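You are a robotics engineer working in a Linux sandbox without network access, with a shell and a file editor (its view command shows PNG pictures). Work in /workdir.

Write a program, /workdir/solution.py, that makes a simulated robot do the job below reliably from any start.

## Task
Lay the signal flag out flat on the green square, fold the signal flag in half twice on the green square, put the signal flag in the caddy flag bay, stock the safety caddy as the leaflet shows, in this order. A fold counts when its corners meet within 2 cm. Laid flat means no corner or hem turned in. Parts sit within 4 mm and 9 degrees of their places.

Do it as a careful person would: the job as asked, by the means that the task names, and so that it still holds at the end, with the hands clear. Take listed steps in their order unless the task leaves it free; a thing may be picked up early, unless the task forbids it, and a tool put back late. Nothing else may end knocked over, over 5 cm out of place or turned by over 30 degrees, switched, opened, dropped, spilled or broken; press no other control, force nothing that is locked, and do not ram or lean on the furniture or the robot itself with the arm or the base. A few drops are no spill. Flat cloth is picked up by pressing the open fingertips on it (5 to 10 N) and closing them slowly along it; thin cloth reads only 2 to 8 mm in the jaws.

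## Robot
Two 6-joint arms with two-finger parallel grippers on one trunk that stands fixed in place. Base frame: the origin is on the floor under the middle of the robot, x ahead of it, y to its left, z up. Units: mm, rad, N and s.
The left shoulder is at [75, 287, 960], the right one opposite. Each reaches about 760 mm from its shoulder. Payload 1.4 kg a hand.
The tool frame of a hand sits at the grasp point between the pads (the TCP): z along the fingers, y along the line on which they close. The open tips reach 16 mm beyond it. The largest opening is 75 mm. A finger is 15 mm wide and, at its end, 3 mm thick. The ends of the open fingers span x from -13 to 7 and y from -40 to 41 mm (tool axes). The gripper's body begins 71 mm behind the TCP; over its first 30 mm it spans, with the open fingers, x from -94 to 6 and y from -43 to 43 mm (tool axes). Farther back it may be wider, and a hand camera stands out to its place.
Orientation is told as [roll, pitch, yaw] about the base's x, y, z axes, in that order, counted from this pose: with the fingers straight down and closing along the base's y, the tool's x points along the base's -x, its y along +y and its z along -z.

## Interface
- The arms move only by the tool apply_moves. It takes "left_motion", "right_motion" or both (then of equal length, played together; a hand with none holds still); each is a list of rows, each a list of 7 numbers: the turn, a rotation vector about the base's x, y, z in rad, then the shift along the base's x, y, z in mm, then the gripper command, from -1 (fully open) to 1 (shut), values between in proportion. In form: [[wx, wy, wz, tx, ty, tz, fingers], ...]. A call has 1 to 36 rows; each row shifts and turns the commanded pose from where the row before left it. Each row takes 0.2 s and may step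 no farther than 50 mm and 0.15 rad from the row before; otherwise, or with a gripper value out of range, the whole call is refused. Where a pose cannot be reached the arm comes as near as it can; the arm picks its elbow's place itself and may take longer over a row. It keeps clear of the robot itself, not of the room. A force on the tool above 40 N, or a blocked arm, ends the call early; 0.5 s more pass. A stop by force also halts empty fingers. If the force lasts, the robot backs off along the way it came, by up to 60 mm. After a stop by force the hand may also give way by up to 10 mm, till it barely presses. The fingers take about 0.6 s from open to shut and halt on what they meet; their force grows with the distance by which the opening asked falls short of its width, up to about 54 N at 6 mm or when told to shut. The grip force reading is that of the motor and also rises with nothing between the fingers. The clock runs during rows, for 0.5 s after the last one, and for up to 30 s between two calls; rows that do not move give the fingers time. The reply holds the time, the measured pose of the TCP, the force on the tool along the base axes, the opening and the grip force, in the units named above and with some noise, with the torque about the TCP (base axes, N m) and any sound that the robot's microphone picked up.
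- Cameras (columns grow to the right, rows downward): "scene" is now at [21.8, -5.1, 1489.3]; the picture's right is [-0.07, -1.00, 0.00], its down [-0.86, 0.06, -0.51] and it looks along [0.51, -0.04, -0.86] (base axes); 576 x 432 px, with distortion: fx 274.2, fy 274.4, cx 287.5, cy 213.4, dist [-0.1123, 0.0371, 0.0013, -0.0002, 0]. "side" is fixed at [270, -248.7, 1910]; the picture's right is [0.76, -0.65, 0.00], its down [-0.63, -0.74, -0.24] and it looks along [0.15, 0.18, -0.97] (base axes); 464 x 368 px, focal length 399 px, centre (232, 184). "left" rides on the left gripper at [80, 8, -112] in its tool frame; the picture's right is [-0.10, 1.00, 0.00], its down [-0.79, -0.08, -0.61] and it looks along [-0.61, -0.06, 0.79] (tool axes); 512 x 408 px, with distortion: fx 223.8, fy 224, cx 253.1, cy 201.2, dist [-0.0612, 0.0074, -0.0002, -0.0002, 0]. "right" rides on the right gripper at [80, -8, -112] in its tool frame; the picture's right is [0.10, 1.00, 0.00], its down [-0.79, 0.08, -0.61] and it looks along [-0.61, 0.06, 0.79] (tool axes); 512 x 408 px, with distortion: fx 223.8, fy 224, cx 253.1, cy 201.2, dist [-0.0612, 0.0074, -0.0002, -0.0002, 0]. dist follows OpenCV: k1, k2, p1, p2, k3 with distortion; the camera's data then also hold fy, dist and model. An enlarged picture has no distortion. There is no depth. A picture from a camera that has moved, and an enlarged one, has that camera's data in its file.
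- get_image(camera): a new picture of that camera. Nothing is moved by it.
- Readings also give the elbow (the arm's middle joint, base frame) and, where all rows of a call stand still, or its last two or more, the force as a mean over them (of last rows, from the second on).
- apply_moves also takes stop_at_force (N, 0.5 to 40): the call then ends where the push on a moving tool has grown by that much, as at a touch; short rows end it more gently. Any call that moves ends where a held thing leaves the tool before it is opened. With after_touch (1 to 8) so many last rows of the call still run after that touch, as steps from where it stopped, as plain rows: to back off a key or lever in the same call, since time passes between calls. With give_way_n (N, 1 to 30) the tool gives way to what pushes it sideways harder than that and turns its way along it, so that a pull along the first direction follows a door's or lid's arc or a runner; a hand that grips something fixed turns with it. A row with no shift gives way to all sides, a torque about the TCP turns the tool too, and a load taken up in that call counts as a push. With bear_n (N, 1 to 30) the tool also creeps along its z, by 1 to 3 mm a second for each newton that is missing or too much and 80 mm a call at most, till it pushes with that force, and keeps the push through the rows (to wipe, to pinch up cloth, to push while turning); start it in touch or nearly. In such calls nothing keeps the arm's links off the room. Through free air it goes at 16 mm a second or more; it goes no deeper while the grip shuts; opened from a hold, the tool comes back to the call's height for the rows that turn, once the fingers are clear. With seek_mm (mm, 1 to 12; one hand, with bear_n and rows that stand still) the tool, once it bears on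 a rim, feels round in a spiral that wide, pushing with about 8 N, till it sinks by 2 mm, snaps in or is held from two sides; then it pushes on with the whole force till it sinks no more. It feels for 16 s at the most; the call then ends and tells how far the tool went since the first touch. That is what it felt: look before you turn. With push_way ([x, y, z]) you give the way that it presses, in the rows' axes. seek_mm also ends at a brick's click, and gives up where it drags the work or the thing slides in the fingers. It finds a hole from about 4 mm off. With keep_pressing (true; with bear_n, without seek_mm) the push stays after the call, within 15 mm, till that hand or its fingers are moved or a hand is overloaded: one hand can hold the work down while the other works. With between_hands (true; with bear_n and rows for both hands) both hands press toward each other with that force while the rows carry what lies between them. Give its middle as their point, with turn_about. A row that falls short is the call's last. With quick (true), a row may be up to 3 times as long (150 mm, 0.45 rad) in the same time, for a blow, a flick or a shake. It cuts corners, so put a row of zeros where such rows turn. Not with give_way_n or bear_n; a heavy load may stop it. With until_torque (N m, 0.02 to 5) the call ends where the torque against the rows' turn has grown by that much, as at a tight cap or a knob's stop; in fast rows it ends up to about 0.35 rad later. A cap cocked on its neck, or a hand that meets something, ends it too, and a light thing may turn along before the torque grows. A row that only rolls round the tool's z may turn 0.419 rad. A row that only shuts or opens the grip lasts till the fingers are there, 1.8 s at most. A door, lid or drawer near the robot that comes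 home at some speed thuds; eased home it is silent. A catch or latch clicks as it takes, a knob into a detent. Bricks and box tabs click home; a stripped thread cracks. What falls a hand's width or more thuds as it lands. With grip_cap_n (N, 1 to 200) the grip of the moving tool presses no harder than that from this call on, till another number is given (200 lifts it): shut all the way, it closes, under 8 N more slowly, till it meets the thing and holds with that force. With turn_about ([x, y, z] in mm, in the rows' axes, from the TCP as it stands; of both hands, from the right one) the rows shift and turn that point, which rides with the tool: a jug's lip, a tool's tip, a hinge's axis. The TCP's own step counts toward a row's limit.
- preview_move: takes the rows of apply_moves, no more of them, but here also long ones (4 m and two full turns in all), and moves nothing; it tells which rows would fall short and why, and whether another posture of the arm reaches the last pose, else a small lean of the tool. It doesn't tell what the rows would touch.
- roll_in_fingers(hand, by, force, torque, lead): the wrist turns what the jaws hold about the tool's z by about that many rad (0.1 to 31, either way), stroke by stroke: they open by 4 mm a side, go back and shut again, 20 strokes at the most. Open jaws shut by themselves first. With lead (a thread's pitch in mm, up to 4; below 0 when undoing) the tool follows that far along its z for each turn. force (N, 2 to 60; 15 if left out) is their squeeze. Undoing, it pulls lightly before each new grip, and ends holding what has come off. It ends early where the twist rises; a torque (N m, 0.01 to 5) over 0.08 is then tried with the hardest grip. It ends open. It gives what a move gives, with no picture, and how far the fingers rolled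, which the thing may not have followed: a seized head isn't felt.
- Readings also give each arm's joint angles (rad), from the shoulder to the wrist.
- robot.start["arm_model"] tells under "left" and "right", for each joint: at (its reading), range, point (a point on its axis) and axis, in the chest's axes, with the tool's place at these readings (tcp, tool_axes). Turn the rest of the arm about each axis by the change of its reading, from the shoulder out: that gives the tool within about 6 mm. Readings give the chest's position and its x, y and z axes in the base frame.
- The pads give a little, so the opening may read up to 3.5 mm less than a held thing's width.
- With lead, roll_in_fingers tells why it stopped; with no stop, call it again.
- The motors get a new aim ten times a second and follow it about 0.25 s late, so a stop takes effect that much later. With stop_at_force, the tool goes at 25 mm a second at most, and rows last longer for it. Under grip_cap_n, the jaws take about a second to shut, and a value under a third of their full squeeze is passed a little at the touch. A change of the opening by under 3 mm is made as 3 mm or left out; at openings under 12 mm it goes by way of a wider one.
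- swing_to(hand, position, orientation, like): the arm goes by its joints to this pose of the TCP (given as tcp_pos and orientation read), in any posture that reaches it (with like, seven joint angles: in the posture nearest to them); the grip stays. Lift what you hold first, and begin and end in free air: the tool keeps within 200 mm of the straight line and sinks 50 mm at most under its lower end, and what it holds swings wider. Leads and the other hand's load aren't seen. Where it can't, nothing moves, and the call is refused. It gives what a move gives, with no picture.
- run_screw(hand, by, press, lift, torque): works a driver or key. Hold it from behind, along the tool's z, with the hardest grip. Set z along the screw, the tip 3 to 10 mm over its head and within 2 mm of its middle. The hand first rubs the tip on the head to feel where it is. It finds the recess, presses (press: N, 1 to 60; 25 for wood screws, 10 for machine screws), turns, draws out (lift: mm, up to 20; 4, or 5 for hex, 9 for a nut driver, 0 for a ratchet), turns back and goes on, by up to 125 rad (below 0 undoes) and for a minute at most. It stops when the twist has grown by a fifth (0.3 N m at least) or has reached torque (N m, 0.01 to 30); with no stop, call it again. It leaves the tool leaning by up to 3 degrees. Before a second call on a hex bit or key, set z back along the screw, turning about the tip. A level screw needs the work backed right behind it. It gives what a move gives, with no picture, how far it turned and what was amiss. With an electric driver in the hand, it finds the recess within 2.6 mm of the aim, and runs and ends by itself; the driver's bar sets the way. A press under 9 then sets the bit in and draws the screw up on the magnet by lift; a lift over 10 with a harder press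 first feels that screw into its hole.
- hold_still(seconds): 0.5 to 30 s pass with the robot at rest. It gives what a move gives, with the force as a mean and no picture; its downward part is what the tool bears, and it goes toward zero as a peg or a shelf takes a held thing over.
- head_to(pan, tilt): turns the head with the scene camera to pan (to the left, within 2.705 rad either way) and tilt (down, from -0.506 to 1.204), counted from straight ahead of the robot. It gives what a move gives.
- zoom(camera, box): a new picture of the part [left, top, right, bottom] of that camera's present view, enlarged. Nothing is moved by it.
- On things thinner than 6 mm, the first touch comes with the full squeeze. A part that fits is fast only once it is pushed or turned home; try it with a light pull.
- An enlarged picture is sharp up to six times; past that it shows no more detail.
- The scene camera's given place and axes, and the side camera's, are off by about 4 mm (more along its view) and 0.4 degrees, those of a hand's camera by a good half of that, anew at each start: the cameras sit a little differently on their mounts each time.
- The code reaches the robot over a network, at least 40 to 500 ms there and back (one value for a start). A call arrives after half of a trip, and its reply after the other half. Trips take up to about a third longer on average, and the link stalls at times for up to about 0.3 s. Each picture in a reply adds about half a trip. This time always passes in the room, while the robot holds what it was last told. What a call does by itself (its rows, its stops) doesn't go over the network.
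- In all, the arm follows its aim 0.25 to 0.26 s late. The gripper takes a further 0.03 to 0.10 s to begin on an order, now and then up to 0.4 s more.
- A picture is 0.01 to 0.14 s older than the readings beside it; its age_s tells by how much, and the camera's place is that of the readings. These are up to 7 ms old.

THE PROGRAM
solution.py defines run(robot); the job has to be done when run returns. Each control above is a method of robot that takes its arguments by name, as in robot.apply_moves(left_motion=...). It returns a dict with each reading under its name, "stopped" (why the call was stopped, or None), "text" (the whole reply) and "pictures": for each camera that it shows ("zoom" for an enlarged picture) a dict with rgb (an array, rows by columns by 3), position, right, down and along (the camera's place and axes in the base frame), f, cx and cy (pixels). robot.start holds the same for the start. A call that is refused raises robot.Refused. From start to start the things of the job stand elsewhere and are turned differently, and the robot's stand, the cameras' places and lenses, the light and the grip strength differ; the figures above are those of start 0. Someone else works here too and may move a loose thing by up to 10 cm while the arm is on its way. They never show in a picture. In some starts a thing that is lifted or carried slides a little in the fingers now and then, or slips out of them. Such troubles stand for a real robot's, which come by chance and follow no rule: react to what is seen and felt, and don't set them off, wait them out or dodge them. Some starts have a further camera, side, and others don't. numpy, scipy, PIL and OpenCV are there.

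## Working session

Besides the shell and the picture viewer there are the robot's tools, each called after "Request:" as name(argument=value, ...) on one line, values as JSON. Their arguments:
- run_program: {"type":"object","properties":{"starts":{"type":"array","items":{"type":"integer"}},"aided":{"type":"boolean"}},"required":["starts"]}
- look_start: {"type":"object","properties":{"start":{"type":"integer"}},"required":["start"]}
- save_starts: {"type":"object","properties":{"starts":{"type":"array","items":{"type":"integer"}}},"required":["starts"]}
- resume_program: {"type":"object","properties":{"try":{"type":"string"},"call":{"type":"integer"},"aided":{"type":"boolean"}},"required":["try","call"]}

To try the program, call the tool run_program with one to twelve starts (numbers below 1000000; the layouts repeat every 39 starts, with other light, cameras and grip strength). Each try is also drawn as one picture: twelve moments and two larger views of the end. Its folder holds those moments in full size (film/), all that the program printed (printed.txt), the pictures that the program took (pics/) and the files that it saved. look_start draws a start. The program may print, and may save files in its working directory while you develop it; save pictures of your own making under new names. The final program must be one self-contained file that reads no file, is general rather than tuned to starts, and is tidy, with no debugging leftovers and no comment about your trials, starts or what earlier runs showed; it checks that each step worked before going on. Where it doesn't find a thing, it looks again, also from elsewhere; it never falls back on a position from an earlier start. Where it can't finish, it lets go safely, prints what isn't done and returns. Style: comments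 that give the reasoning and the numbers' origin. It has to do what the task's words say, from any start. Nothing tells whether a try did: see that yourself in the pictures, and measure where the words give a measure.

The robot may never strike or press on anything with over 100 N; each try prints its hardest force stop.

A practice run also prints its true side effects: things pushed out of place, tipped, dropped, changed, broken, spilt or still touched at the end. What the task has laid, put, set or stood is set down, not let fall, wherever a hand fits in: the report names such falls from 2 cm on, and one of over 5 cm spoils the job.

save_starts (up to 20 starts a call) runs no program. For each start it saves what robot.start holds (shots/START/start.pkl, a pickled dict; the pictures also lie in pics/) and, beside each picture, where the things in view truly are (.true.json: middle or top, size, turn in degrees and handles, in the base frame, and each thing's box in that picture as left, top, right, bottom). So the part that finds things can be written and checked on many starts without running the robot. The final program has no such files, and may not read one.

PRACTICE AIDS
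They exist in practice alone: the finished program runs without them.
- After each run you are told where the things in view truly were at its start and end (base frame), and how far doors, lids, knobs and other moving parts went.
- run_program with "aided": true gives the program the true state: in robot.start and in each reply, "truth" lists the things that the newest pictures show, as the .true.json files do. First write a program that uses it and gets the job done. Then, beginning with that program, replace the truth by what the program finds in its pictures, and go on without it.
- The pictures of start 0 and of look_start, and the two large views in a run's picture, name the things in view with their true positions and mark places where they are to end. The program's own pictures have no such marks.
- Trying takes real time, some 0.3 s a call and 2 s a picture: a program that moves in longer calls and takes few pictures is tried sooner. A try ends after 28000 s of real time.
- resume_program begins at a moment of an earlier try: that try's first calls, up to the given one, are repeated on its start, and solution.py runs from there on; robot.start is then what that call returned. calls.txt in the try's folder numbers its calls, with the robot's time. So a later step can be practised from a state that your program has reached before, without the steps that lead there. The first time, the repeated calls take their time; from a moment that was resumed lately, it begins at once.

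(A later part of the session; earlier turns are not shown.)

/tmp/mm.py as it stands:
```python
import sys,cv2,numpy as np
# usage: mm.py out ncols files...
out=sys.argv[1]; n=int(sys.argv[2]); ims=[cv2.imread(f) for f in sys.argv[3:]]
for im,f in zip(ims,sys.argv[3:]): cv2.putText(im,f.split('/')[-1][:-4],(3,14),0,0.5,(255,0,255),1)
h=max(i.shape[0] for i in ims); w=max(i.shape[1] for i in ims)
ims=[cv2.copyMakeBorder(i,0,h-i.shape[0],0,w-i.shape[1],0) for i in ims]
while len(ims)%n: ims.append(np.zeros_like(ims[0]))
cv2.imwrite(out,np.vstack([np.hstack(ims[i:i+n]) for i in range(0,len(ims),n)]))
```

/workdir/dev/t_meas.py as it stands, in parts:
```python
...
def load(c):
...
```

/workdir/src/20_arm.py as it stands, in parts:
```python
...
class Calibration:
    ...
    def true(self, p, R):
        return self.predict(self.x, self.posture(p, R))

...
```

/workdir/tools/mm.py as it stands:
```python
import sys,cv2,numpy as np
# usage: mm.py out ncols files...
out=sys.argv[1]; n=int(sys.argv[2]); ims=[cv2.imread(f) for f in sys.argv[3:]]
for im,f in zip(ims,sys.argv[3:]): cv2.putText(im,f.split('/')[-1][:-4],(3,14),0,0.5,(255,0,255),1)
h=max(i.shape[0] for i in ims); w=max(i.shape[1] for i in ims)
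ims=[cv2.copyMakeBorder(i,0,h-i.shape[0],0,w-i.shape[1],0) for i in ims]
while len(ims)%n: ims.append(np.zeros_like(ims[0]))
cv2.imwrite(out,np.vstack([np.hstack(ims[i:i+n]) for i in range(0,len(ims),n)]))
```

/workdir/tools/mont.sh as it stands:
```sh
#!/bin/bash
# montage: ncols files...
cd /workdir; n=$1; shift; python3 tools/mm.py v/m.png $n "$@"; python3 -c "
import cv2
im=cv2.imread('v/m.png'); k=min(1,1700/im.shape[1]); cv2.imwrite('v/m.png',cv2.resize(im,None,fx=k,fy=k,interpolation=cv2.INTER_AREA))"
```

```bash
cd /workdir && for s in 27 31; do echo "=== $s"; sed -n '/MARK stowed/,$p' runs/135_start$s/log.txt | grep -v -E "refine|held |slide|caddy|carry at|confirmed|at grip" | cut -c1-170 | awk '/ feed /{c++; if(c>3)next} !/ feed /{c=0} {print}' | head -150; done
```

```text
=== 27
1747 #241 MARK stowed
1773 #248 survey flashlight 0.84 [ 547.65 -434.7   740.  ] err [ 1.8 -1.9  0. ] tilt 0 yaw 81/0
1773 #248 survey signal horn 0.83 [ 315.8  -489.27  740.  ] err [-1.2 -0.9  0. ] tilt 0 yaw 1/0
1773 #248 survey shear pin tube 0.91 [ 353.51 -425.13  740.  ] err [-2.4  0.2  0. ] tilt 0 yaw -158/0
1773 #248 survey spare plug tube 0.92 [ 549.51 -370.7   740.  ] err [-3.2  0.1  0. ] tilt 0 yaw 86/0
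1773 #248 survey large bung 0.66
1773 #248 survey medium bung 0.8 [ 441.8  -510.98  740.  ] err [-2.3 -0.9  0. ] tilt 0 yaw 27/0
1773 #248 survey small bung 0.81 [ 259.65 -459.41  740.  ] err [-1.3  0.1  0. ] tilt 0 yaw -151/0
1773 #248 survey patch tub 0.89 [ 506.08 -606.84  740.  ] err [-0.2 -1.9  0. ] tilt 0 yaw -61/0
1797 #248 survey large bung 0.66
1833 #253 survey large bung 0.78 [ 380.08 -609.13  740.  ] err [-0.2 -1.9  0.5] tilt 0 yaw 73/0
1835 #253 plan flashlight 13.53 20 78 18 7.0 7.0 None
1846 #256 confirm flashlight 0.72
1850 #256 plan flashlight 13.55 20 78 18 7.0 7.0 None
1860 #263 gripped 39.3 [-0.36  0.06  0.2 ] [ 1.56 -0.11 -1.72]
1872 #267 hole 190 196 [ 1.02  2.38  0.   -0.32] foot [-4.24 -2.41 38.86] [ 2.05 -0.91] true [-4.2 -4. ] z 39 tilt 2
1879 #271 STOPPED stopped in row 8 (right hand): the force on the tool changed by as much as was asked; the commanded pose now lies on the row's line, as far along as the
1879 #271 feed [-4.   0.3 -1.5  2.8]
1881 #272 feed [-2.5  0.2 -1.9 -0.7]
1882 #273 feed [ 0.3  0.3 -4.4  0.2]
1890 #277 sink 4.56 [-0.4  0.6  0.2]
1892 #278 sink -0.23 [-0.7 -0.5  0.7]
1892 #278 depth 30.23 attempt 0
1897 #281 sits flashlight 0.68 0.36 true [-1.2  0. ] z -30 tilt 0
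1897 #281 SEATED flashlight
1897 #281 MARK flashlight
1901 #281 plan signal horn 12.33 0 68 18 7.0 6.1 None
1907 #284 confirm signal horn 0.77
1911 #284 plan signal horn 12.33 0 68 18 7.0 6.1 None
1921 #291 gripped 45.9 [-0.14 -0.32  2.68] [-0.12  0.32 -0.21]
1924 #292 AGAIN signal horn
1968 #302 survey signal horn 0.45
1968 #302 survey shear pin tube 0.91 [ 353.51 -425.06  740.  ] err [-2.4  0.2  0. ] tilt 0 yaw -158/0
1968 #302 survey spare plug tube 0.93 [ 549.51 -370.66  740.  ] err [-3.2  0.1  0. ] tilt 0 yaw 86/0
1968 #302 survey large bung 0.8 [ 377.91 -607.06  740.  ] err [-2.4  0.2  0.5] tilt 0 yaw 73/0
1968 #302 survey medium bung 0.75 [ 441.78 -510.93  740.  ] err [-2.3 -0.9  0. ] tilt 0 yaw 27/0
1968 #302 survey small bung 0.83 [ 259.64 -459.32  740.  ] err [-1.3  0.2  0. ] tilt 0 yaw -151/0
1968 #302 survey patch tub 0.89 [ 506.04 -606.79  740.  ] err [-0.3 -1.9  0. ] tilt 0 yaw -61/0
2012 #302 survey signal horn 0.83 [ 351.35 -505.22  763.2 ] err [-0.4 -1.8 -0.8] tilt 90 yaw 53/-35
2024 #302 plan signal horn 5.39 126 60 11 -1.0 6.4 (array([ 200.  , -590.28,  763.2 ]), array([ 1.  ,  0.05, -0.  ]))
2041 #305 confirm signal horn 0.63
2049 #305 plan signal horn -0.25 126 60 11 -6.7 6.4 (array([ 200.  , -590.28,  763.2 ]), array([ 1.  ,  0.05, -0.  ]))
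2062 #312 gripped 45.2 [-2.17  1.45  3.06] [ 0.3  -1.15  0.34]
2074 #317 STOPPED stopped in row 11 (right hand): the force on the tool changed by as much as was asked; the commanded pose now lies on the row's line, as far along as th
2074 #317 sink 5.08 [-0.9  0.5  4. ]
2075 #318 STOPPED stopped in row 4 (right hand): the force on the tool changed by as much as was asked; the commanded pose now lies on the row's line, as far along as the
2075 #318 sink 4.88 [-1.8  0.3  4.9]
2079 #320 AGAIN signal horn
2099 #320 plan signal horn 12.83 90 60 18 6.4 6.4 (array([ 200.  , -590.28,  763.2 ]), array([ 1.  ,  0.05, -0.  ]))
2111 #323 confirm signal horn 0.77
2133 #323 plan signal horn 12.83 90 60 18 6.4 6.4 (array([ 200.  , -590.28,  763.2 ]), array([ 1.  ,  0.05, -0.  ]))
2150 #330 gripped 45.9 [ 1.02 -0.69  3.58] [-0.13  0.02 -0.34]
2159 #335 STOPPED stopped in row 12 (right hand): the force on the tool changed by as much as was asked; the commanded pose now lies on the row's line, as far along as th
2159 #335 sink 3.57 [-0.5  0.2  5.1]
2161 #336 sink 3.07 [-0.1  1.   7. ]
2165 #338 AGAIN signal horn
2180 #338 plan signal horn 12.83 90 60 18 6.4 6.4 (array([ 200.  , -590.28,  763.2 ]), array([ 1.  ,  0.05, -0.  ]))
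2192 #341 confirm signal horn 0.78
2214 #341 plan signal horn 12.83 90 60 18 6.4 6.4 (array([ 200.  , -590.28,  763.2 ]), array([ 1.  ,  0.05, -0.  ]))
2230 #348 gripped 46.2 [-0.44  0.17  0.27] [ 0.73  1.38 -1.44]
2239 #353 STOPPED stopped in row 12 (right hand): the force on the tool changed by as much as was asked; the commanded pose now lies on the row's line, as far along as th
2239 #353 sink 3.34 [-0.1  0.8  2.6]
2241 #355 AGAIN signal horn
2258 #355 plan signal horn 12.83 90 60 18 6.4 6.4 (array([ 200.  , -590.28,  763.2 ]), array([ 1.  ,  0.05, -0.  ]))
2268 #358 confirm signal horn 0.79
2285 #358 plan signal horn 12.83 90 60 18 6.4 6.4 (array([ 200.  , -590.28,  763.2 ]), array([ 1.  ,  0.05, -0.  ]))
2302 #365 gripped 45.9 [-1.62  1.66  1.22] [ 0.52  0.96 -1.01]
2311 #370 STOPPED stopped in row 12 (right hand): the force on the tool changed by as much as was asked; the commanded pose now lies on the row's line, as far along as th
2311 #370 sink 3.68 [0.5 0.4 4.7]
2313 #371 sink 3.4 [-1.1  0.8  5.7]
2317 #373 AGAIN signal horn
2334 #373 plan signal horn 12.83 90 60 18 6.4 6.4 (array([ 200.  , -590.28,  763.2 ]), array([ 1.  ,  0.05, -0.  ]))
2348 #376 confirm signal horn 0.75
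2365 #376 plan signal horn 12.84 90 60 18 6.4 6.4 (array([ 200.  , -590.28,  763.2 ]), array([ 1.  ,  0.05, -0.  ]))
2400 #383 gripped 45.9 [-0.91  0.96  0.87] [ 0.47  0.57 -1.41]
2417 #388 sink 2.75 [0.9 0.6 4.8]
2423 #390 AGAIN signal horn
2441 #390 plan signal horn 12.83 90 60 18 6.4 6.4 (array([ 200.  , -590.28,  763.2 ]), array([ 1.  ,  0.05, -0.  ]))
2453 #393 confirm signal horn 0.31
2453 #393 AGAIN signal horn
2477 #403 survey signal horn 0.42
2477 #403 survey shear pin tube 0.92 [ 353.52 -425.12  740.  ] err [-2.4  0.2  0. ] tilt 0 yaw -158/0
2477 #403 survey spare plug tube 0.93 [ 549.52 -370.71  740.  ] err [-3.2  0.1  0. ] tilt 0 yaw 86/0
2477 #403 survey large bung 0.81 [ 377.93 -607.12  740.  ] err [-3.4  0.1  0.5] tilt 0 yaw 73/0
2477 #403 survey medium bung 0.8 [ 441.79 -510.98  740.  ] err [-2.3 -0.9  0. ] tilt 0 yaw 27/0
2477 #403 survey small bung 0.82 [ 259.66 -459.39  740.  ] err [-1.3  0.1  0. ] tilt 0 yaw -151/0
2477 #403 survey patch tub 0.89 [ 503.93 -604.85  740.  ] err [-2.4  0.1  0. ] tilt 0 yaw -61/0
2512 #403 survey signal horn 0.82 [ 203.63 -640.18  763.2 ] err [-0.8 -3.9 -0.8] tilt 90 yaw 93/2
2527 #403 plan signal horn 12.81 90 60 18 6.4 6.4 (array([ 200.02, -590.34,  763.2 ]), array([ 1.  ,  0.05, -0.  ]))
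2543 #406 confirm signal horn 0.69
2559 #406 plan signal horn 12.81 90 60 18 6.4 6.4 (array([ 200.02, -590.34,  763.2 ]), array([ 1.  ,  0.05, -0.  ]))
2573 #413 gripped 45.9 [-0.07 -0.01  2.5 ] [ 0.55 -0.26  0.32]
2580 #418 sink 1.99 [0.5 1.2 4.2]
2583 #420 AGAIN signal horn
2583 #420 FAILED the signal horn could not be put in
=== 31
1634 #231 MARK stowed
1658 #238 survey flashlight 0.84 [ 507.53 -504.53  740.  ] err [ 0.1 -1.3  0. ] tilt 0 yaw -154/0
1658 #238 survey signal horn 0.83 [ 353.55 -386.52  740.  ] err [ 0.  -0.3  0. ] tilt 0 yaw 157/0
1658 #238 survey shear pin tube 0.92 [ 483.52 -580.53  740.  ] err [-0.9 -0.3  0. ] tilt 0 yaw -130/0
1658 #238 survey spare plug tube 0.93 [ 251.54 -472.5   740.  ] err [-0.9 -0.3  0. ] tilt 0 yaw -127/0
1658 #238 survey large bung 0.76 [ 513.55 -374.54  740.  ] err [-4.   1.7  0.5] tilt 0 yaw 38/0
1658 #238 survey medium bung 0.78 [ 585.53 -492.55  740.  ] err [-1.9 -0.2  0. ] tilt 0 yaw -87/0
1658 #238 survey small bung 0.85 [ 261.56 -326.5   740.  ] err [-2.   0.7  0. ] tilt 0 yaw -106/0
1658 #238 survey patch tub 0.92 [ 327.54 -460.51  740.  ] err [-2.  -0.3  0. ] tilt 0 yaw -33/0
1660 #238 plan flashlight 13.04 34 78 18 7.0 7.0 None
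1673 #241 confirm flashlight 0.7
1674 #241 plan flashlight 13.06 34 78 18 7.0 7.0 None
1684 #248 gripped 39.8 [-2.    0.91  0.6 ] [ 0.87 -0.96 -0.18]
1692 #252 hole 175 181 [ 2.02  0.1  -0.    0.33] foot [-3.66  0.01 36.94] [-0.28 -0.69] true [-4.2 -1. ] z 36 tilt 1
1699 #256 STOPPED stopped in row 6 (right hand): the force on the tool changed by as much as was asked; the commanded pose now lies on the row's line, as far along as the
1699 #256 feed [-3.6 -0.9 -0.6 -1.6]
1701 #257 feed [-2.7 -0.4 -0.7 -1.5]
1702 #258 feed [-0.5 -1.3 -3.  -1.6]
1712 #263 sink 5.26 [-0.3  0.8 -1. ]
1714 #264 sink -0.28 [-2.2 -0.4  3.5]
1714 #264 depth 30.28 attempt 0
1720 #267 sits flashlight 0.75 0.36 true [-1.2 -1. ] z -30 tilt 0
1720 #267 SEATED flashlight
1720 #267 MARK flashlight
1721 #267 plan signal horn 12.13 41 65 18 7.0 6.6 None
1727 #270 confirm signal horn 0.71
1727 #270 plan signal horn 12.16 41 65 18 7.0 6.6 None
1739 #277 gripped 45.8 [-0.3   0.43  1.29] [ 0.67 -0.7   0.01]
1753 #281 hole 192 212 [-0.81  0.73 -0.    0.72] foot [-4.34 -1.25 31.17] [ 2.37 -0.59] true [-4.2 -1. ] z 32 tilt 1
1761 #285 STOPPED stopped in row 4 (right hand): the force on the tool changed by as much as was asked; the commanded pose now lies on the row's line, as far along as the
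1761 #285 feed [-6.  -3.8 -0.4 -0.2]
1762 #286 feed [-4.9 -3.9 -0.3  0.9]
1763 #287 feed [-3.5 -3.8 -1.9  0.7]
1773 #292 sink 6.03 [ 0.3 -0.3 -0.3]
1775 #293 sink -0.38 [0.  0.7 0.6]
1775 #293 depth 30.38 attempt 0
1780 #296 sits signal horn 0.78 0.48 true [-1.2  0. ] z -30 tilt 0
1780 #296 SEATED signal horn
1780 #296 MARK signal horn
1782 #296 plan shear pin tube 13.03 27 47 18 7.0 7.0 None
1788 #299 confirm shear pin tube 0.83
1790 #299 plan shear pin tube 13.03 27 47 18 7.0 7.0 None
1802 #306 gripped 21.4 [-0.94  0.64  0.53] [ 0.47  0.43 -1.21]
1813 #310 hole 82 99 [ 0.76 -2.22  0.    1.18] foot [-1.82  1.66 31.38] [0.64 0.01] true [-3.2  1.1] z 32 tilt 0
1824 #314 STOPPED stopped in row 6 (right hand): the force on the tool changed by as much as was asked; the commanded pose now lies on the row's line, as far along as the
1824 #314 feed [-5.3 -0.5 -1.  -1.6]
1826 #315 feed [-3.1 -0.3 -1.1 -0.6]
1828 #316 feed [-1.6 -0.2 -2.5 -0.3]
1840 #321 sink 5.33 [ 0.1 -0.5  0.8]
1842 #322 sink -0.88 [0.2 0.3 1. ]
1842 #322 depth 30.88 attempt 0
1849 #325 sits shear pin tube 0.66 0.46 true [-1.2 -0.9] z -30 tilt 0
1849 #325 SEATED shear pin tube
1849 #325 MARK shear pin tube
1851 #325 plan spare plug tube 12.42 34 50 18 6.8 6.5 None
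1856 #328 confirm spare plug tube 0.92
1858 #328 plan spare plug tube 12.37 34 50 18 6.7 6.5 None
1869 #335 gripped 25.4 [ 0.76 -0.29  0.94] [ 0.25  0.8  -1.48]
1881 #339 hole 121 141 [-1.65  1.63  0.    1.35] foot [-2.92 -8.73 35.25] [-0.09  1.02] true [-3.2 -7.9] z 34 tilt 0
1888 #343 STOPPED stopped in row 7 (right hand): the force on the tool changed by as much as was asked; the commanded pose now lies on the row's line, as far along as the
1888 #343 feed [-2.1 -1.   1.7 -0.9]
1889 #344 feed [-2.1  0.3 -0.4 -0.4]
1890 #345 feed [-0.6 -0.2 -3.3 -0.4]
1900 #350 sink 4.54 [ 0.5 -0.3  0.6]
1901 #351 sink 0.93 [-0.3  0.1  1.2]
1901 #351 depth 29.07 attempt 0
1907 #354 sits spare plug tube 0.89 0.6 true [-1.2  0.1] z -30 tilt 0
1907 #354 SEATED spare plug tube
1907 #354 MARK spare plug tube
1912 #354 plan large bung 12.92 27 56 18 7.0 7.0 None
1917 #357 confirm large bung 0.72
1921 #357 plan large bung 12.89 27 56 18 7.0 7.0 None
1929 #364 gripped 31.8 [0.2  0.   3.19] [ 0.82 -0.53 -0.37]
1939 #368 hole 67 75 [ 1.45 -0.33  0.   -0.32] foot [-5.28 -5.17 34.45] [1.19 0.01] true [-5.2 -6. ] z 34 tilt 1
1944 #372 STOPPED stopped in row 8 (right hand): the force on the tool changed by as much as was asked; the commanded pose now lies on the row's line, as far along as the
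1944 #372 feed [-1.4  0.6 -0.7 -1.3]
1945 #373 feed [-1.8  0.7 -1.   3.7]
1947 #374 feed [0.7 0.4 0.2 0. ]
1955 #380 sink 3.18 [ 0.3 -0.6  0.9]
1955 #380 depth 26.82 attempt 0
1960 #383 sits large bung 0.89 0.43 true [-1.2 -1. ] z -30 tilt 0
1960 #383 SEATED large bung
1960 #383 MARK large bung
1964 #383 plan medium bung 13.03 27 50 18 7.0 7.0 None
1969 #386 confirm medium bung 0.76
1974 #386 plan medium bung 12.99 27 50 18 7.0 7.0 None
1982 #393 gripped 23.7 [-0.41  0.14  2.12] [ 2.68 -1.64 -0.54]
1992 #397 hole 76 83 [-0.04  0.31  0.   -0.47] foot [-2.17 -4.44 38.13] [1.31 0.75] true [-2.2 -4. ] z 38 tilt 0
1997 #401 STOPPED stopped in row 6 (right hand): the force on the tool changed by as much as was asked; the commanded pose now lies on the row's line, as far along as the
1997 #401 feed [-3.3 -0.7  0.8  3.1]
1998 #402 feed [-2.1 -0.9  1.   0.3]
1999 #403 feed [-1.1 -0.6 -1.5 -0.1]
2008 #409 sink 4.38 [-0.1 -0.1  1.7]
2009 #410 sink 0.36 [-0.5  0.4  5.9]
2009 #410 depth 29.64 attempt 0
2015 #413 sits medium bung 0.93 0.43 true [-0.2  0. ] z -30 tilt 0
2015 #413 SEATED medium bung
2015 #413 MARK medium bung
2016 #413 plan small bung 12.94 10 52 18 6.8 6.6 None
2021 #416 confirm small bung 0.7
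2024 #416 plan small bung 12.97 10 52 18 6.9 6.6 None
2032 #423 gripped 14.1 [-0.78  0.04  0.48] [ 0.62 -0.48 -0.36]
2039 #427 hole 65 76 [-0.63  0.1   0.    1.73] foot [ 2.52  1.02 37.04] [-2.19 -0.97] true [0.8 0.1] z 37 tilt 2
2044 #431 STOPPED stopped in row 4 (right hand): the force on the tool changed by as much as was asked; the commanded pose now lies on the row's line, as far along as the
2044 #431 feed [-3.5 -0.8  3.  -0.8]
2045 #432 feed [-2.7  1.2  3.1 -1.2]
2046 #433 feed [-4.  -1.3  0.3  1.6]
2073 #446 STOPPED stopped in row 2 (right hand): the force on the tool changed by as much as was asked; the commanded pose now lies on the row's line, as far along as the
2073 #446 sink 20.53 [ 2.7  0.5 -0.4]
2081 #447 STOPPED stopped in row 5 (right hand): the force on the tool changed by as much as was asked; the commanded pose now lies on the row's line, as far along as the
2081 #447 sink 17.66 [ 0.5 -0.5  2.6]
2082 #448 STOPPED stopped in row 4 (right hand): the force on the tool changed by as much as was asked; the commanded pose now lies on the row's line, as far along as the
2082 #448 sink 17.47 [2.5 0.9 3.1]
2082 #448 depth 12.53 attempt 0
2089 #452 hole 36 53 [ 1.28 -2.34 -0.    1.79] foot [-6.2   3.64 11.08] [-0.21  0.54] true [4.8 0.1] z 32 tilt 29
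2091 #453 STOPPED out of reach
2092 #454 STOPPED out of reach
2096 #456 feed [-2.7 -0.6 -6.8  1. ]
2100 #459 sink 5.78 [-0.1  0.4  1.6]
2101 #460 STOPPED stopped in row 3 (right hand): the force on the tool changed by as much as was asked; the commanded pose now lies on the row's line, as far along as the
2101 #460 sink 5.89 [-3.2 -0.8  0. ]
2101 #460 depth 24.11 attempt 1
2105 #463 sits small bung 0.58 0.52 true [-12.2   6.1] z -4 tilt 87
2105 #463 SEATED small bung
2105 #463 MARK small bung
2108 #463 plan patch tub 13.33 10 51 18 7.0 6.7 None
2112 #466 confirm patch tub 0.82
2115 #466 plan patch tub 13.3 10 51 18 7.0 6.7 None
2124 #473 gripped 36.5 [-0.6   0.55  2.15] [-0.34  0.28 -0.61]
2133 #477 hole 32 39 [-0.85  0.96 -0.01  0.55] foot [ 1.83  0.05 35.81] [-1.3  -0.64] true [ 0.8 -0.9] z 35 tilt 1
2141 #481 feed [-2.1  0.7 -7.5  0.2]
2147 #484 sink 4.44 [-0.8  0.4  1.3]
2148 #485 sink -0.01 [-2.9 -0.8  3.6]
2148 #485 depth 30.01 attempt 0
2153 #488 sits patch tub 0.86 0.6 true [-1.2  0.1] z -30 tilt 0
2153 #488 SEATED patch tub
2153 #488 MARK patch tub
```

```bash
cd /workdir && grep -n -A24 "#427 hole" runs/135_start31/log.txt | cut -c1-150; grep -E "^(4[3-6][0-9]) " runs/135_start31/trace.txt | cut -c1-200 | head -34; grep -h "sits" runs/1[23]*_start*/log.txt | awk '{print $(NF-7),$(NF-6),$(NF-5),$0}' | grep -E "small bung|shear pin" | cut -d'#' -f2 | cut -c1-90 | head -40
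```

```text
272:2039 #427 hole 65 76 [-0.63  0.1   0.    1.73] foot [ 2.52  1.02 37.04] [-2.19 -0.97] true [0.8 0.1] z 37 tilt 2
273-2044 #431 STOPPED stopped in row 4 (right hand): the force on the tool changed by as much as was asked; the commanded pose now lies on the row's l
274-2044 #431 feed [-3.5 -0.8  3.  -0.8]
275-2045 #432 feed [-2.7  1.2  3.1 -1.2]
276-2046 #433 feed [-4.  -1.3  0.3  1.6]
277-2047 #434 feed [-2.7 -0.6 -0.5  0.4]
278-2048 #435 feed [-1.7 -0.9 -1.3  1.3]
279-2050 #436 feed [-1.2 -1.3 -1.8  4. ]
280-2051 #437 feed [-0.7 -1.2 -1.7  1.3]
281-2052 #438 feed [-0.2 -1.4 -2.1  5.3]
282-2054 #439 feed [ 0.2 -1.4 -2.1  4.8]
283-2055 #440 feed [ 0.7 -1.4 -2.3  3.9]
284-2057 #441 feed [ 3.4 -0.9 -4.4  1.7]
285-2058 #442 feed [ 4.  -0.9 -4.1  2.5]
286-2059 #443 feed [ 4.8 -0.6 -4.2  5. ]
287-2073 #446 STOPPED stopped in row 2 (right hand): the force on the tool changed by as much as was asked; the commanded pose now lies on the row's l
288-2073 #446 sink 20.53 [ 2.7  0.5 -0.4]
289-2081 #447 STOPPED stopped in row 5 (right hand): the force on the tool changed by as much as was asked; the commanded pose now lies on the row's l
290-2081 #447 sink 17.66 [ 0.5 -0.5  2.6]
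291-2082 #448 STOPPED stopped in row 4 (right hand): the force on the tool changed by as much as was asked; the commanded pose now lies on the row's l
292-2082 #448 sink 17.47 [2.5 0.9 3.1]
293-2082 #448 depth 12.53 attempt 0
294-2088 #452 held 433334555544333333333333333455555444444455789988655444
295-2088 #452 refine 19 106 [-0.84 -0.9  -0.  ] [-1.58  0.31  2.63] [0.79 0.09 1.27]
296-2088 #452 slide 26.0 -7.15
430 823.9 right 5 {} [514.4, -212.5, 838.4] [-0.066, 0.009, -0.508] [1.9, 0.3, 0.9] [-0.05, 0.01, -0.01] 14.1 47.7 None []
431 825.3 right 9 {'stop_at_force': 4} [514.9, -212.8, 835.2] [-0.064, 0.009, -0.508] [0.9, 0.8, -0.3] [-0.05, 0.0, 0.0] 14.1 47.9 stopped in row 4 (right hand): the force on the tool changed by as mu
432 826.3 right 2 {} [516.3, -211.3, 835.3] [-0.063, 0.005, -0.506] [-4.8, -0.4, -0.7] [-0.01, 0.02, -0.02] 14.1 47.9 None []
433 827.3 right 2 {} [514.3, -212.9, 832.5] [-0.066, 0.01, -0.508] [3.6, 1.7, 2.1] [0.0, 0.04, 0.0] 14.1 48.1 None []
434 828.3 right 2 {} [515.7, -213.0, 831.7] [-0.064, 0.009, -0.51] [-5.4, 0.3, 0.9] [-0.02, 0.02, 0.01] 14.1 47.5 None []
435 829.3 right 2 {} [516.6, -213.7, 830.9] [-0.065, 0.012, -0.512] [-5.5, -0.1, 1.8] [0.0, 0.05, 0.0] 14.1 46.8 None []
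436 830.3 right 2 {} [517.1, -214.5, 830.4] [-0.064, 0.019, -0.513] [-5.3, -0.2, 4.5] [-0.02, 0.05, -0.02] 14.1 47.3 None []
437 831.4 right 2 {} [517.9, -214.8, 830.5] [-0.064, 0.024, -0.515] [-2.2, -0.3, 1.8] [-0.03, 0.09, -0.04] 14.1 47.2 None []
438 832.4 right 2 {} [518.5, -215.4, 830.1] [-0.063, 0.031, -0.513] [-4.4, 0.2, 5.8] [-0.03, 0.09, 0.0] 14.1 47.5 None []
439 833.4 right 2 {} [519.0, -215.6, 830.1] [-0.063, 0.033, -0.513] [-5.2, -0.2, 5.3] [0.0, 0.09, -0.02] 14.1 47.5 None []
440 834.4 right 2 {} [519.7, -216.2, 829.9] [-0.059, 0.04, -0.513] [0.2, 0.9, 4.4] [-0.03, 0.15, -0.01] 14.1 47.5 None []
441 835.4 right 2 {} [521.9, -217.0, 827.8] [-0.056, 0.035, -0.511] [-6.3, 0.3, 2.2] [0.03, -0.05, -0.02] 14.1 47.9 None []
442 836.4 right 2 {} [522.6, -217.3, 828.1] [-0.057, 0.038, -0.51] [-4.4, 0.1, 3.0] [0.05, -0.08, -0.02] 14.1 47.4 None []
443 837.4 right 2 {} [523.8, -217.8, 828.0] [-0.054, 0.047, -0.51] [-5.1, 1.2, 5.5] [-0.01, -0.14, -0.05] 14.1 47.4 None []
444 838.1 right 1 {} [521.1, -216.7, 829.4] [-0.063, 0.061, -0.504] [0.0, 0.5, 0.4] [0.07, 0.05, -0.01] 14.1 47.5 None []
445 840.1 right 7 {} [514.9, -202.4, 829.8] [-0.01, -0.094, -0.498] [-2.6, 0.5, 7.3] [0.19, 0.14, 0.03] 14.6 49.1 None []
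446 841.1 right 13 {'stop_at_force': 6} [498.5, -204.6, 822.5] [-0.058, -0.042, -0.49] [2.7, 0.5, -0.4] [-0.01, 0.04, -0.01] 14.4 49.7 stopped in row 2 (right hand): the force on the tool changed by a
447 842.7 right 10 {'stop_at_force': 6} [497.6, -204.3, 819.6] [-0.054, -0.042, -0.491] [0.5, -0.5, 2.6] [0.0, -0.02, 0.01] 14.4 49.4 stopped in row 5 (right hand): the force on the tool changed by as
448 844.1 right 9 {'stop_at_force': 6} [497.6, -204.7, 819.4] [-0.054, -0.043, -0.491] [2.5, 0.9, 3.1] [-0.01, -0.03, 0.04] 14.4 49.4 stopped in row 4 (right hand): the force on the tool changed by as
449 846.1 right 7 {} [499.0, -204.3, 839.6] [-0.056, -0.042, -0.49] [0.9, 0.1, -0.8] [-0.01, 0.0, -0.02] 14.4 49.3 None []
450 847.9 right 6 {} [511.5, -209.3, 864.0] [-0.05, -0.108, -0.492] [-0.5, 0.5, -0.5] [0.02, -0.03, -0.02] 14.4 49.3 None []
453 851.1 right 5 {} [522.0, -216.9, 878.2] [-0.049, -0.03, -0.503] [-0.3, -0.7, 0.8] [0.0, -0.07, 0.0] 14.4 49.2 None ['right hand out of reach, approached as far as the arm can: row 4 (row 4: joint 
454 852.4 right 5 {} [521.6, -217.5, 872.6] [-0.044, -0.011, -0.501] [-3.0, -0.5, -0.7] [-0.02, -0.05, 0.0] 14.4 49.5 None ['right hand out of reach, approached as far as the arm can: row 3 (row 3: jo
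455 854.2 right 6 {} [520.0, -216.2, 859.4] [-0.047, 0.023, -0.499] [-4.9, -0.1, 0.1] [-0.02, 0.01, 0.0] 14.4 49.0 None []
456 856.5 right 9 {'stop_at_force': 4} [524.1, -216.6, 846.0] [-0.047, 0.025, -0.497] [-1.2, -0.5, 1.1] [-0.01, 0.03, 0.02] 14.4 49.6 None []
457 857.6 right 1 {} [516.8, -217.1, 839.7] [-0.054, 0.04, -0.499] [2.0, 0.5, -0.2] [-0.01, -0.01, 0.02] 14.4 49.1 None []
458 859.4 right 6 {} [509.2, -211.4, 837.0] [-0.03, -0.096, -0.487] [4.8, -0.7, -1.2] [0.03, 0.03, 0.03] 14.4 49.7 None []
459 861.4 right 7 {'stop_at_force': 6} [511.6, -210.5, 828.4] [-0.023, -0.108, -0.487] [-0.1, 0.4, 1.6] [0.04, 0.01, 0.02] 14.4 49.6 None []
460 862.5 right 4 {'stop_at_force': 6} [511.8, -211.2, 828.5] [-0.021, -0.108, -0.489] [-3.2, -0.8, 0.0] [-0.01, 0.02, 0.02] 14.4 48.8 stopped in row 3 (right hand): the force on the tool changed by a
461 863.9 right 4 {} [512.5, -211.0, 829.0] [-0.023, -0.114, -0.487] [-2.8, -0.5, 0.6] [0.04, 0.02, 0.01] 24.3 0.1 None []
462 865.5 right 5 {} [515.5, -209.0, 906.5] [-0.016, -0.122, -0.489] [-0.9, 0.1, -0.7] [0.02, 0.0, 0.03] 24.3 0.2 None []
464 870.2 right 10 {} [317.8, -453.0, 912.3] [-0.007, -0.115, -0.534] [1.9, 0.1, 1.0] [-0.02, 0.05, -0.02] 55.4 0.0 None []
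467 874.7 right 3 {} [324.5, -455.8, 910.5] [-0.007, -0.129, -0.463] [-1.4, 0.6, 0.3] [-0.01, 0.04, -0.04] 55.4 0.0 None []
468 876.3 right 5 {} [321.5, -455.0, 845.2] [-0.007, -0.126, -0.461] [-0.8, 0.1, 0.0] [0.02, 0.02, -0.02] 55.4 0.1 None []
134 sits shear pin tube 0.9 0.54 true [-1.2  0.1] z -30 tilt 0
322 sits small bung 0.92 0.4 true [0.8 0.1] z -30 tilt 0
111 sits shear pin tube 0.77 0.47 true [-0.2  1.1] z -30 tilt 0
483 sits small bung 0.91 0.35 true [-0.2  1.1] z -30 tilt 0
227 sits shear pin tube 0.87 0.54 true [0.8 0.1] z -30 tilt 0
621 sits small bung 0.87 0.39 true [0.8 0.1] z -30 tilt 0
133 sits shear pin tube 0.85 0.46 true [0.8 0.1] z -30 tilt 0
244 sits small bung 0.89 0.29 true [0.8 1.1] z -30 tilt 0
117 sits shear pin tube 0.63 0.46 true [0.8 1.1] z -30 tilt 0
277 sits small bung 0.87 0.38 true [0.8 0.1] z -30 tilt 0
119 sits shear pin tube 0.56 0.45 true [ 0.8 -0.9] z -30 tilt 0
228 sits small bung 0.85 0.33 true [-0.2  0.1] z -30 tilt 0
119 sits shear pin tube 0.72 0.47 true [-1.2  0.1] z -30 tilt 0
245 sits small bung 0.93 0.34 true [-0.2  1.1] z -30 tilt 0
189 sits shear pin tube 0.74 0.45 true [-2.2  0.1] z -30 tilt 0
361 sits small bung 0.94 0.38 true [0.8 0.1] z -30 tilt 0
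155 sits shear pin tube 0.88 0.49 true [-1.2  0.1] z -30 tilt 0
263 sits small bung 0.95 0.36 true [-0.2 -0.9] z -30 tilt 0
120 sits shear pin tube 0.82 0.43 true [-0.2  0.1] z -30 tilt 0
132 sits shear pin tube 0.89 0.61 true [-0.2  1.1] z -30 tilt 0
137 sits shear pin tube 0.75 0.52 true [-0.2  0.1] z -30 tilt 0
242 sits small bung 0.91 0.38 true [0.8 0.1] z -30 tilt 0
115 sits shear pin tube 0.86 0.51 true [-1.2  1.1] z -30 tilt 0
122 sits shear pin tube 0.83 0.5 true [0.8 0.1] z -30 tilt 0
295 sits small bung 0.88 0.36 true [0.8 1.1] z -30 tilt 0
175 sits shear pin tube 0.71 0.42 true [-1.2  1.1] z -30 tilt 0
264 sits small bung 0.92 0.35 true [-0.2  0.1] z -30 tilt 0
162 sits shear pin tube 0.88 0.49 true [-1.2 -0.9] z -30 tilt 0
279 sits small bung 0.89 0.35 true [-1.2 -0.9] z -30 tilt 0
203 sits shear pin tube 0.86 0.49 true [-1.2 -0.9] z -30 tilt 0
320 sits small bung 0.91 0.39 true [0.8 0.1] z -30 tilt 0
127 sits shear pin tube 0.82 0.51 true [-2.2 -0.9] z -30 tilt 0
282 sits small bung 0.87 0.32 true [-1.2 -0.9] z -30 tilt 0
123 sits shear pin tube 0.78 0.44 true [-1.2 -0.9] z -30 tilt 0
283 sits small bung 0.93 0.38 true [ 0.8 -0.9] z -30 tilt 0
309 sits shear pin tube 0.69 0.5 true [-0.2  0.1] z -30 tilt 0
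439 sits small bung 0.94 0.38 true [0.8 0.1] z -30 tilt 0
324 sits shear pin tube 0.75 0.44 true [-1.2  0.1] z -30 tilt 0
465 sits small bung 0.92 0.36 true [ 0.8 -0.9] z -30 tilt 0
323 sits shear pin tube 0.61 0.48 true [0.8 0.1] z -30 tilt 0
```

```bash
cd /workdir && for s in 22 29 32; do echo "=== $s"; sed -n '/MARK stowed/,$p' runs/135_start$s/log.txt | grep -E "survey|plan|confirm |FAILED|AGAIN|SEATED" | cut -c1-150 | head -48; done; ls runs/135_start22/*parts* runs/135_start29/*parts*
```

```text
=== 22
1588 #226 survey flashlight 0.82 [ 627.26 -487.26  740.  ] err [ 3.  -0.4  0. ] tilt 0 yaw 121/0
1588 #226 survey signal horn 0.82 [ 343.26 -521.46  740.  ] err [0.2 1.8 0. ] tilt 0 yaw -11/0
1588 #226 survey shear pin tube 0.65
1588 #226 survey spare plug tube 0.92 [ 324.55 -615.46  740.  ] err [-0.   1.7  0. ] tilt 0 yaw 92/0
1588 #226 survey large bung 0.77 [ 566.54 -600.9   740.  ] err [-0.1  3.6  0.5] tilt 0 yaw -45/0
1588 #226 survey medium bung 0.76 [ 353.83 -721.46  740.  ] err [0.8 0.9 0. ] tilt 0 yaw -89/0
1588 #226 survey small bung 0.81 [ 275.62 -465.11  740.  ] err [0.2 2.8 0. ] tilt 0 yaw -11/0
1588 #226 survey patch tub 0.9 [ 572.18 -672.9   740.  ] err [-0.1  3.7  0. ] tilt 0 yaw -14/0
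1604 #226 survey shear pin tube 0.85 [ 440.01 -497.07  751.2 ] err [ 11.8 -10.7 -23.8] tilt 0 yaw 160/135
1605 #226 plan flashlight 13.07 34 78 18 7.0 7.0 None
1631 #229 confirm flashlight 0.68
1632 #229 plan flashlight 13.07 34 78 18 7.0 7.0 None
1682 #251 SEATED flashlight
1684 #251 plan signal horn 12.26 34 68 18 7.0 6.6 None
1689 #254 confirm signal horn 0.57
1692 #254 plan signal horn 12.26 34 68 18 7.0 6.6 None
1753 #280 SEATED signal horn
1761 #280 plan shear pin tube 2.44 -54 42 11 -3.7 6.2 (array([ 481.87, -488.07,  740.  ]), array([0., 0., 1.]))
1768 #283 confirm shear pin tube 0.65
1784 #283 plan shear pin tube 2.43 -54 42 11 -3.7 6.2 (array([ 481.87, -488.07,  740.  ]), array([0., 0., 1.]))
1795 #290 AGAIN shear pin tube
1820 #300 survey shear pin tube 0.66 [ 405.64 -461.88  740.  ] err [ 2.2 -0.3  0. ] tilt 0 yaw 160/0
1820 #300 survey spare plug tube 0.92 [ 324.54 -615.51  740.  ] err [-0.   1.7  0. ] tilt 0 yaw 92/0
1820 #300 survey large bung 0.74 [ 566.54 -600.97  740.  ] err [-0.1  3.6  0.5] tilt 0 yaw -45/0
1820 #300 survey medium bung 0.74 [ 353.81 -721.51  740.  ] err [0.8 0.8 0. ] tilt 0 yaw -89/0
1820 #300 survey small bung 0.82 [ 275.64 -465.14  740.  ] err [0.2 2.8 0. ] tilt 0 yaw -11/0
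1820 #300 survey patch tub 0.91 [ 572.17 -672.97  740.  ] err [-0.1  3.6  0. ] tilt 0 yaw -14/0
1848 #300 survey shear pin tube 0.85 [ 440.02 -497.13  751.2 ] err [ 11.8 -10.8 -23.8] tilt 0 yaw 160/135
1866 #300 plan shear pin tube 2.44 -54 42 11 -3.7 6.2 (array([ 483.34, -486.3 ,  740.  ]), array([0., 0., 1.]))
1883 #303 confirm shear pin tube 0.59
1894 #303 plan shear pin tube 7.34 90 42 11 3.9 3.5 (array([ 400.72, -450.91,  751.2 ]), array([ 0.07, -1.  ,  0.  ]))
1908 #312 AGAIN shear pin tube
1933 #322 survey shear pin tube 0.66 [ 403.57 -461.76  740.  ] err [ 0.1 -0.1  0. ] tilt 0 yaw 160/0
1933 #322 survey spare plug tube 0.92 [ 324.48 -615.4   740.  ] err [-0.1  1.8  0. ] tilt 0 yaw 92/0
1933 #322 survey large bung 0.76 [ 566.47 -600.85  740.  ] err [-0.2  3.7  0.5] tilt 0 yaw -45/0
1933 #322 survey medium bung 0.74 [ 353.75 -721.4   740.  ] err [0.8 1.  0. ] tilt 0 yaw -89/0
1933 #322 survey small bung 0.82 [ 275.57 -465.04  740.  ] err [0.2 2.9 0. ] tilt 0 yaw -11/0
1933 #322 survey patch tub 0.91 [ 572.11 -674.85  740.  ] err [-0.1  1.7  0. ] tilt 0 yaw -14/0
1947 #322 survey shear pin tube 0.85 [ 440.35 -498.57  751.2 ] err [ 13.3 -11.1 -23.8] tilt 0 yaw 160/132
1953 #322 plan shear pin tube 2.42 -54 42 11 -3.7 6.2 (array([ 483.26, -486.19,  740.  ]), array([0., 0., 1.]))
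1970 #325 confirm shear pin tube 0.65
1977 #325 plan shear pin tube 7.25 90 42 11 3.8 3.5 (array([ 400.65, -450.8 ,  751.2 ]), array([ 0.07, -1.  ,  0.  ]))
1989 #334 AGAIN shear pin tube
2014 #344 survey shear pin tube 0.66 [ 405.6  -461.85  740.  ] err [ 2.2 -0.2  0. ] tilt 0 yaw 160/0
2014 #344 survey spare plug tube 0.92 [ 324.5  -615.48  740.  ] err [-0.1  1.7  0. ] tilt 0 yaw 92/0
2014 #344 survey large bung 0.76 [ 564.5  -600.95  740.  ] err [-2.2  3.6  0.5] tilt 0 yaw -45/0
2014 #344 survey medium bung 0.76 [ 351.77 -719.48  740.  ] err [-1.2  2.9  0. ] tilt 0 yaw -89/0
2014 #344 survey small bung 0.81 [ 275.6  -463.12  740.  ] err [0.2 4.8 0. ] tilt 0 yaw -11/0
=== 29
1668 #238 survey flashlight 0.84 [ 532.82 -435.71  740.  ] err [-1.2  2.3  0. ] tilt 0 yaw -15/0
1668 #238 survey signal horn 0.81 [ 496.85 -601.72  740.  ] err [-1.1  1.3  0. ] tilt 0 yaw -79/0
1668 #238 survey shear pin tube 0.15
1668 #238 survey spare plug tube 0.93 [ 334.82 -485.75  740.  ] err [-2.1  3.2  0. ] tilt 0 yaw -92/0
1668 #238 survey large bung 0.79 [ 384.79 -363.74  740.  ] err [-2.2  4.2  0.5] tilt 0 yaw -61/0
1668 #238 survey medium bung 0.76 [ 410.82 -449.74  740.  ] err [-2.2  2.2  0. ] tilt 0 yaw -59/0
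1668 #238 survey small bung 0.76 [ 636.81 -425.67  740.  ] err [-5.2  4.4  0. ] tilt 0 yaw -49/0
1668 #238 survey patch tub 0.92 [ 414.84 -539.74  740.  ] err [-2.1  3.2  0. ] tilt 0 yaw -16/0
1688 #238 survey shear pin tube 0.27
1714 #243 survey shear pin tube 0.51
1751 #243 survey shear pin tube 0.58
1774 #248 survey shear pin tube 0.58
1794 #248 survey shear pin tube 0.58
1803 #251 survey shear pin tube 0.58
1821 #251 survey shear pin tube 0.58
1828 #254 survey shear pin tube 0.58
1844 #254 survey shear pin tube 0.58
1851 #257 survey shear pin tube 0.58
1860 #257 survey shear pin tube 0.58
1867 #260 survey shear pin tube 0.58
1879 #260 survey shear pin tube 0.58
1881 #260 plan flashlight 13.04 34 78 18 7.0 7.0 None
1888 #263 confirm flashlight 0.69
1891 #263 plan flashlight 13.05 34 78 18 7.0 7.0 None
1928 #291 SEATED flashlight
1931 #291 plan signal horn 12.12 41 65 18 7.0 6.6 None
1935 #294 confirm signal horn 0.67
1937 #294 plan signal horn 12.12 41 65 18 7.0 6.6 None
1978 #319 SEATED signal horn
2003 #329 survey shear pin tube 0.14
2003 #329 survey spare plug tube 0.93 [ 334.7  -485.87  740.  ] err [-2.3  3.   0. ] tilt 0 yaw -92/0
2003 #329 survey large bung 0.79 [ 384.7  -363.87  740.  ] err [-2.3  4.1  0.5] tilt 0 yaw -61/0
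2003 #329 survey medium bung 0.77 [ 408.7  -447.87  740.  ] err [-4.3  4.1  0. ] tilt 0 yaw -59/0
2003 #329 survey small bung 0.78 [ 638.7  -425.86  740.  ] err [-3.3  4.2  0. ] tilt 0 yaw -49/0
2003 #329 survey patch tub 0.92 [ 414.7  -539.87  740.  ] err [-2.2  3.1  0. ] tilt 0 yaw -16/0
2023 #329 survey shear pin tube 0.27
2044 #334 survey shear pin tube 0.53
2070 #334 survey shear pin tube 0.59
2085 #339 survey shear pin tube 0.59
2094 #339 survey shear pin tube 0.59
2103 #342 survey shear pin tube 0.59
2113 #342 survey shear pin tube 0.59
2119 #345 survey shear pin tube 0.59
2130 #345 survey shear pin tube 0.59
2137 #348 survey shear pin tube 0.59
2141 #348 survey shear pin tube 0.59
2146 #351 survey shear pin tube 0.59
2152 #351 survey shear pin tube 0.59
=== 32
1855 #246 survey flashlight 0.82 [ 403.25 -444.46  740.  ] err [-0. -4.  0.] tilt 0 yaw -144/0
1855 #246 survey signal horn 0.83 [ 657.46 -560.03  740.  ] err [-2. -1.  0.] tilt 0 yaw -41/0
1855 #246 survey shear pin tube 0.89 [ 275.57 -628.79  740.  ] err [-3.  -3.1  0. ] tilt 0 yaw 173/0
1855 #246 survey spare plug tube 0.94 [ 399.47 -546.57  740.  ] err [-2.  -1.1  0. ] tilt 0 yaw 88/0
1855 #246 survey large bung 0.63
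1855 #246 survey medium bung 0.79 [ 587.36 -480.14  740.  ] err [-3. -1.  0.] tilt 0 yaw 46/0
1855 #246 survey small bung 0.84 [ 327.25 -428.68  740.  ] err [-3.  -0.1  0. ] tilt 0 yaw -68/0
1855 #246 survey patch tub 0.89 [ 461.47 -550.35  740.  ] err [-3.  0.  0.] tilt 0 yaw 156/0
1895 #246 survey large bung 0.65
1923 #251 survey large bung 0.65
1992 #251 survey large bung 0.68 [ 774.75 -503.63  761.85] err [ 97.  -64.8 -24.9] tilt 0 yaw -158/142
1995 #251 plan flashlight 13.58 20 78 18 7.0 7.0 None
2015 #254 confirm flashlight 0.67
2018 #254 plan flashlight 13.59 20 78 18 7.0 7.0 None
2055 #276 SEATED flashlight
2055 #276 plan signal horn 11.24 48 60 18 7.0 6.6 None
2063 #279 confirm signal horn 0.7
2063 #279 plan signal horn 11.27 48 60 18 7.0 6.6 None
2110 #302 SEATED signal horn
2114 #302 plan shear pin tube 13.63 10 47 18 7.0 7.0 None
2121 #305 confirm shear pin tube 0.84
2125 #305 plan shear pin tube 13.63 10 47 18 7.0 7.0 None
2175 #332 SEATED shear pin tube
2177 #332 plan spare plug tube 13.35 10 50 18 6.9 6.4 None
2181 #335 confirm spare plug tube 0.87
2184 #335 plan spare plug tube 13.37 10 50 18 7.0 6.4 None
2229 #361 SEATED spare plug tube
2234 #361 FAILED the hand finds no room to take the large bung
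runs/135_start22/s226_parts.pkl
runs/135_start22/s226_parts.png
runs/135_start22/s300_parts.pkl
runs/135_start22/s300_parts.png
runs/135_start22/s322_parts.pkl
runs/135_start22/s322_parts.png
runs/135_start22/s344_parts.pkl
runs/135_start22/s344_parts.png
runs/135_start22/s366_parts.pkl
runs/135_start22/s366_parts.png
runs/135_start22/s388_parts.pkl
runs/135_start22/s388_parts.png
runs/135_start22/s410_parts.pkl
runs/135_start22/s410_parts.png
runs/135_start22/s432_parts.pkl
runs/135_start22/s432_parts.png
runs/135_start29/s238_parts.pkl
runs/135_start29/s238_parts.png
runs/135_start29/s243_parts.pkl
runs/135_start29/s243_parts.png
runs/135_start29/s248_parts.pkl
runs/135_start29/s248_parts.png
runs/135_start29/s251_parts.pkl
runs/135_start29/s251_parts.png
runs/135_start29/s254_parts.pkl
runs/135_start29/s254_parts.png
runs/135_start29/s257_parts.pkl
runs/135_start29/s257_parts.png
runs/135_start29/s260_parts.pkl
runs/135_start29/s260_parts.png
runs/135_start29/s329_parts.pkl
runs/135_start29/s329_parts.png
runs/135_start29/s334_parts.pkl
runs/135_start29/s334_parts.png
runs/135_start29/s339_parts.pkl
runs/135_start29/s339_parts.png
runs/135_start29/s342_parts.pkl
runs/135_start29/s342_parts.png
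runs/135_start29/s345_parts.pkl
runs/135_start29/s345_parts.png
runs/135_start29/s348_parts.pkl
runs/135_start29/s348_parts.png
runs/135_start29/s351_parts.pkl
runs/135_start29/s351_parts.png
```

```bash
cd /workdir && tools/mont.sh 3 runs/135_start22/s226_parts.png runs/135_start29/s238_parts.png runs/135_start32/s246_parts.png runs/135_start29/s243_parts.png runs/135_start29/s339_parts.png runs/135_start22/s283_p_shear_pin_tube.png; ls runs/135_start29/pics | sed -n 1,200p | tr '\n' ' ' | cut -c1-1500; python3 - <<'E'
import json,numpy as np,math
rows=[]
for s in range(39):
    T={}
    import glob
    for f in glob.glob('/workdir/shots/%d/pics/*.true.json'%s):
        j=json.load(open(f)); j=j if isinstance(j,list) else j['things']
        for t in j: T[t['name']]=t
    c=T['safety caddy']; yaw=math.radians(c['yaw']+90); R=np.array([[math.cos(yaw),-math.sin(yaw)],[math.sin(yaw),math.cos(yaw)]])
    for n in ["flashlight","signal horn","shear pin tube","spare plug tube","large bung","medium bung","small bung","patch tub"]:
        if n in T: rows.append(((np.array(T[n]['centre'][:2])-c['centre'][:2])@R).tolist()+[s,math.degrees(yaw)])
        else: print('missing',s,n)
r=np.array(rows); print(r.min(0),r.max(0)); print(np.percentile(r[:,0],[1,5,95,99]),np.percentile(r[:,1],[1,5,95,99]))
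E
```

```text
000_left.json 000_left.png 000_right.json 000_right.png 000_scene.json 000_scene.png 000_side.json 000_side.png 007_scene.json 007_scene.png 008_zoom.json 008_zoom.png 009_zoom.json 009_zoom.png 013_left.json 013_left.png 016_left.json 016_left.png 020_left.json 020_left.png 023_left.json 023_left.png 027_left.json 027_left.png 031_left.json 031_left.png 034_left.json 034_left.png 038_left.json 038_left.png 042_left.json 042_left.png 047_right.json 047_right.png 050_right.json 050_right.png 054_right.json 054_right.png 057_right.json 057_right.png 061_right.json 061_right.png 064_right.json 064_right.png 068_right.json 068_right.png 073_scene.json 073_scene.png 074_zoom.json 074_zoom.png 089_scene.json 089_scene.png 090_zoom.json 090_zoom.png 103_scene.json 103_scene.png 104_zoom.json 104_zoom.png 116_scene.json 116_scene.png 117_zoom.json 117_zoom.png 130_zoom.json 130_zoom.png 141_zoom.json 141_zoom.png 146_scene.json 146_scene.png 147_zoom.json 147_zoom.png 158_scene.json 158_scene.png 159_zoom.json 159_zoom.png 170_scene.json 170_scene.png 171_zoom.json 171_zoom.png 181_scene.json 181_scene.png 182_zoom.json 182_zoom.png 193_zoom.json 193_zoom.png 195_zoom.json 195_zoom.png 199_zoom.json 199_zoom.png 204_scene.json 204_scene.png 205_zoom.json 205_zoom.png 217_zoom.json 217_zoom.png 219_zoom.json 219_zoom.png 222_zoom.json 222_zoom.png 228_scene.json 228_scene.png 229_zoom.json 229_zoom.png 232_scene.json 232_scene.png 233_zoom.json 233_zoom.png 245_scene.json 245_scene.pnTraceback (most recent call last):
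  File "<stdin>", line 9, in <module>
KeyError: 'safety caddy'
```

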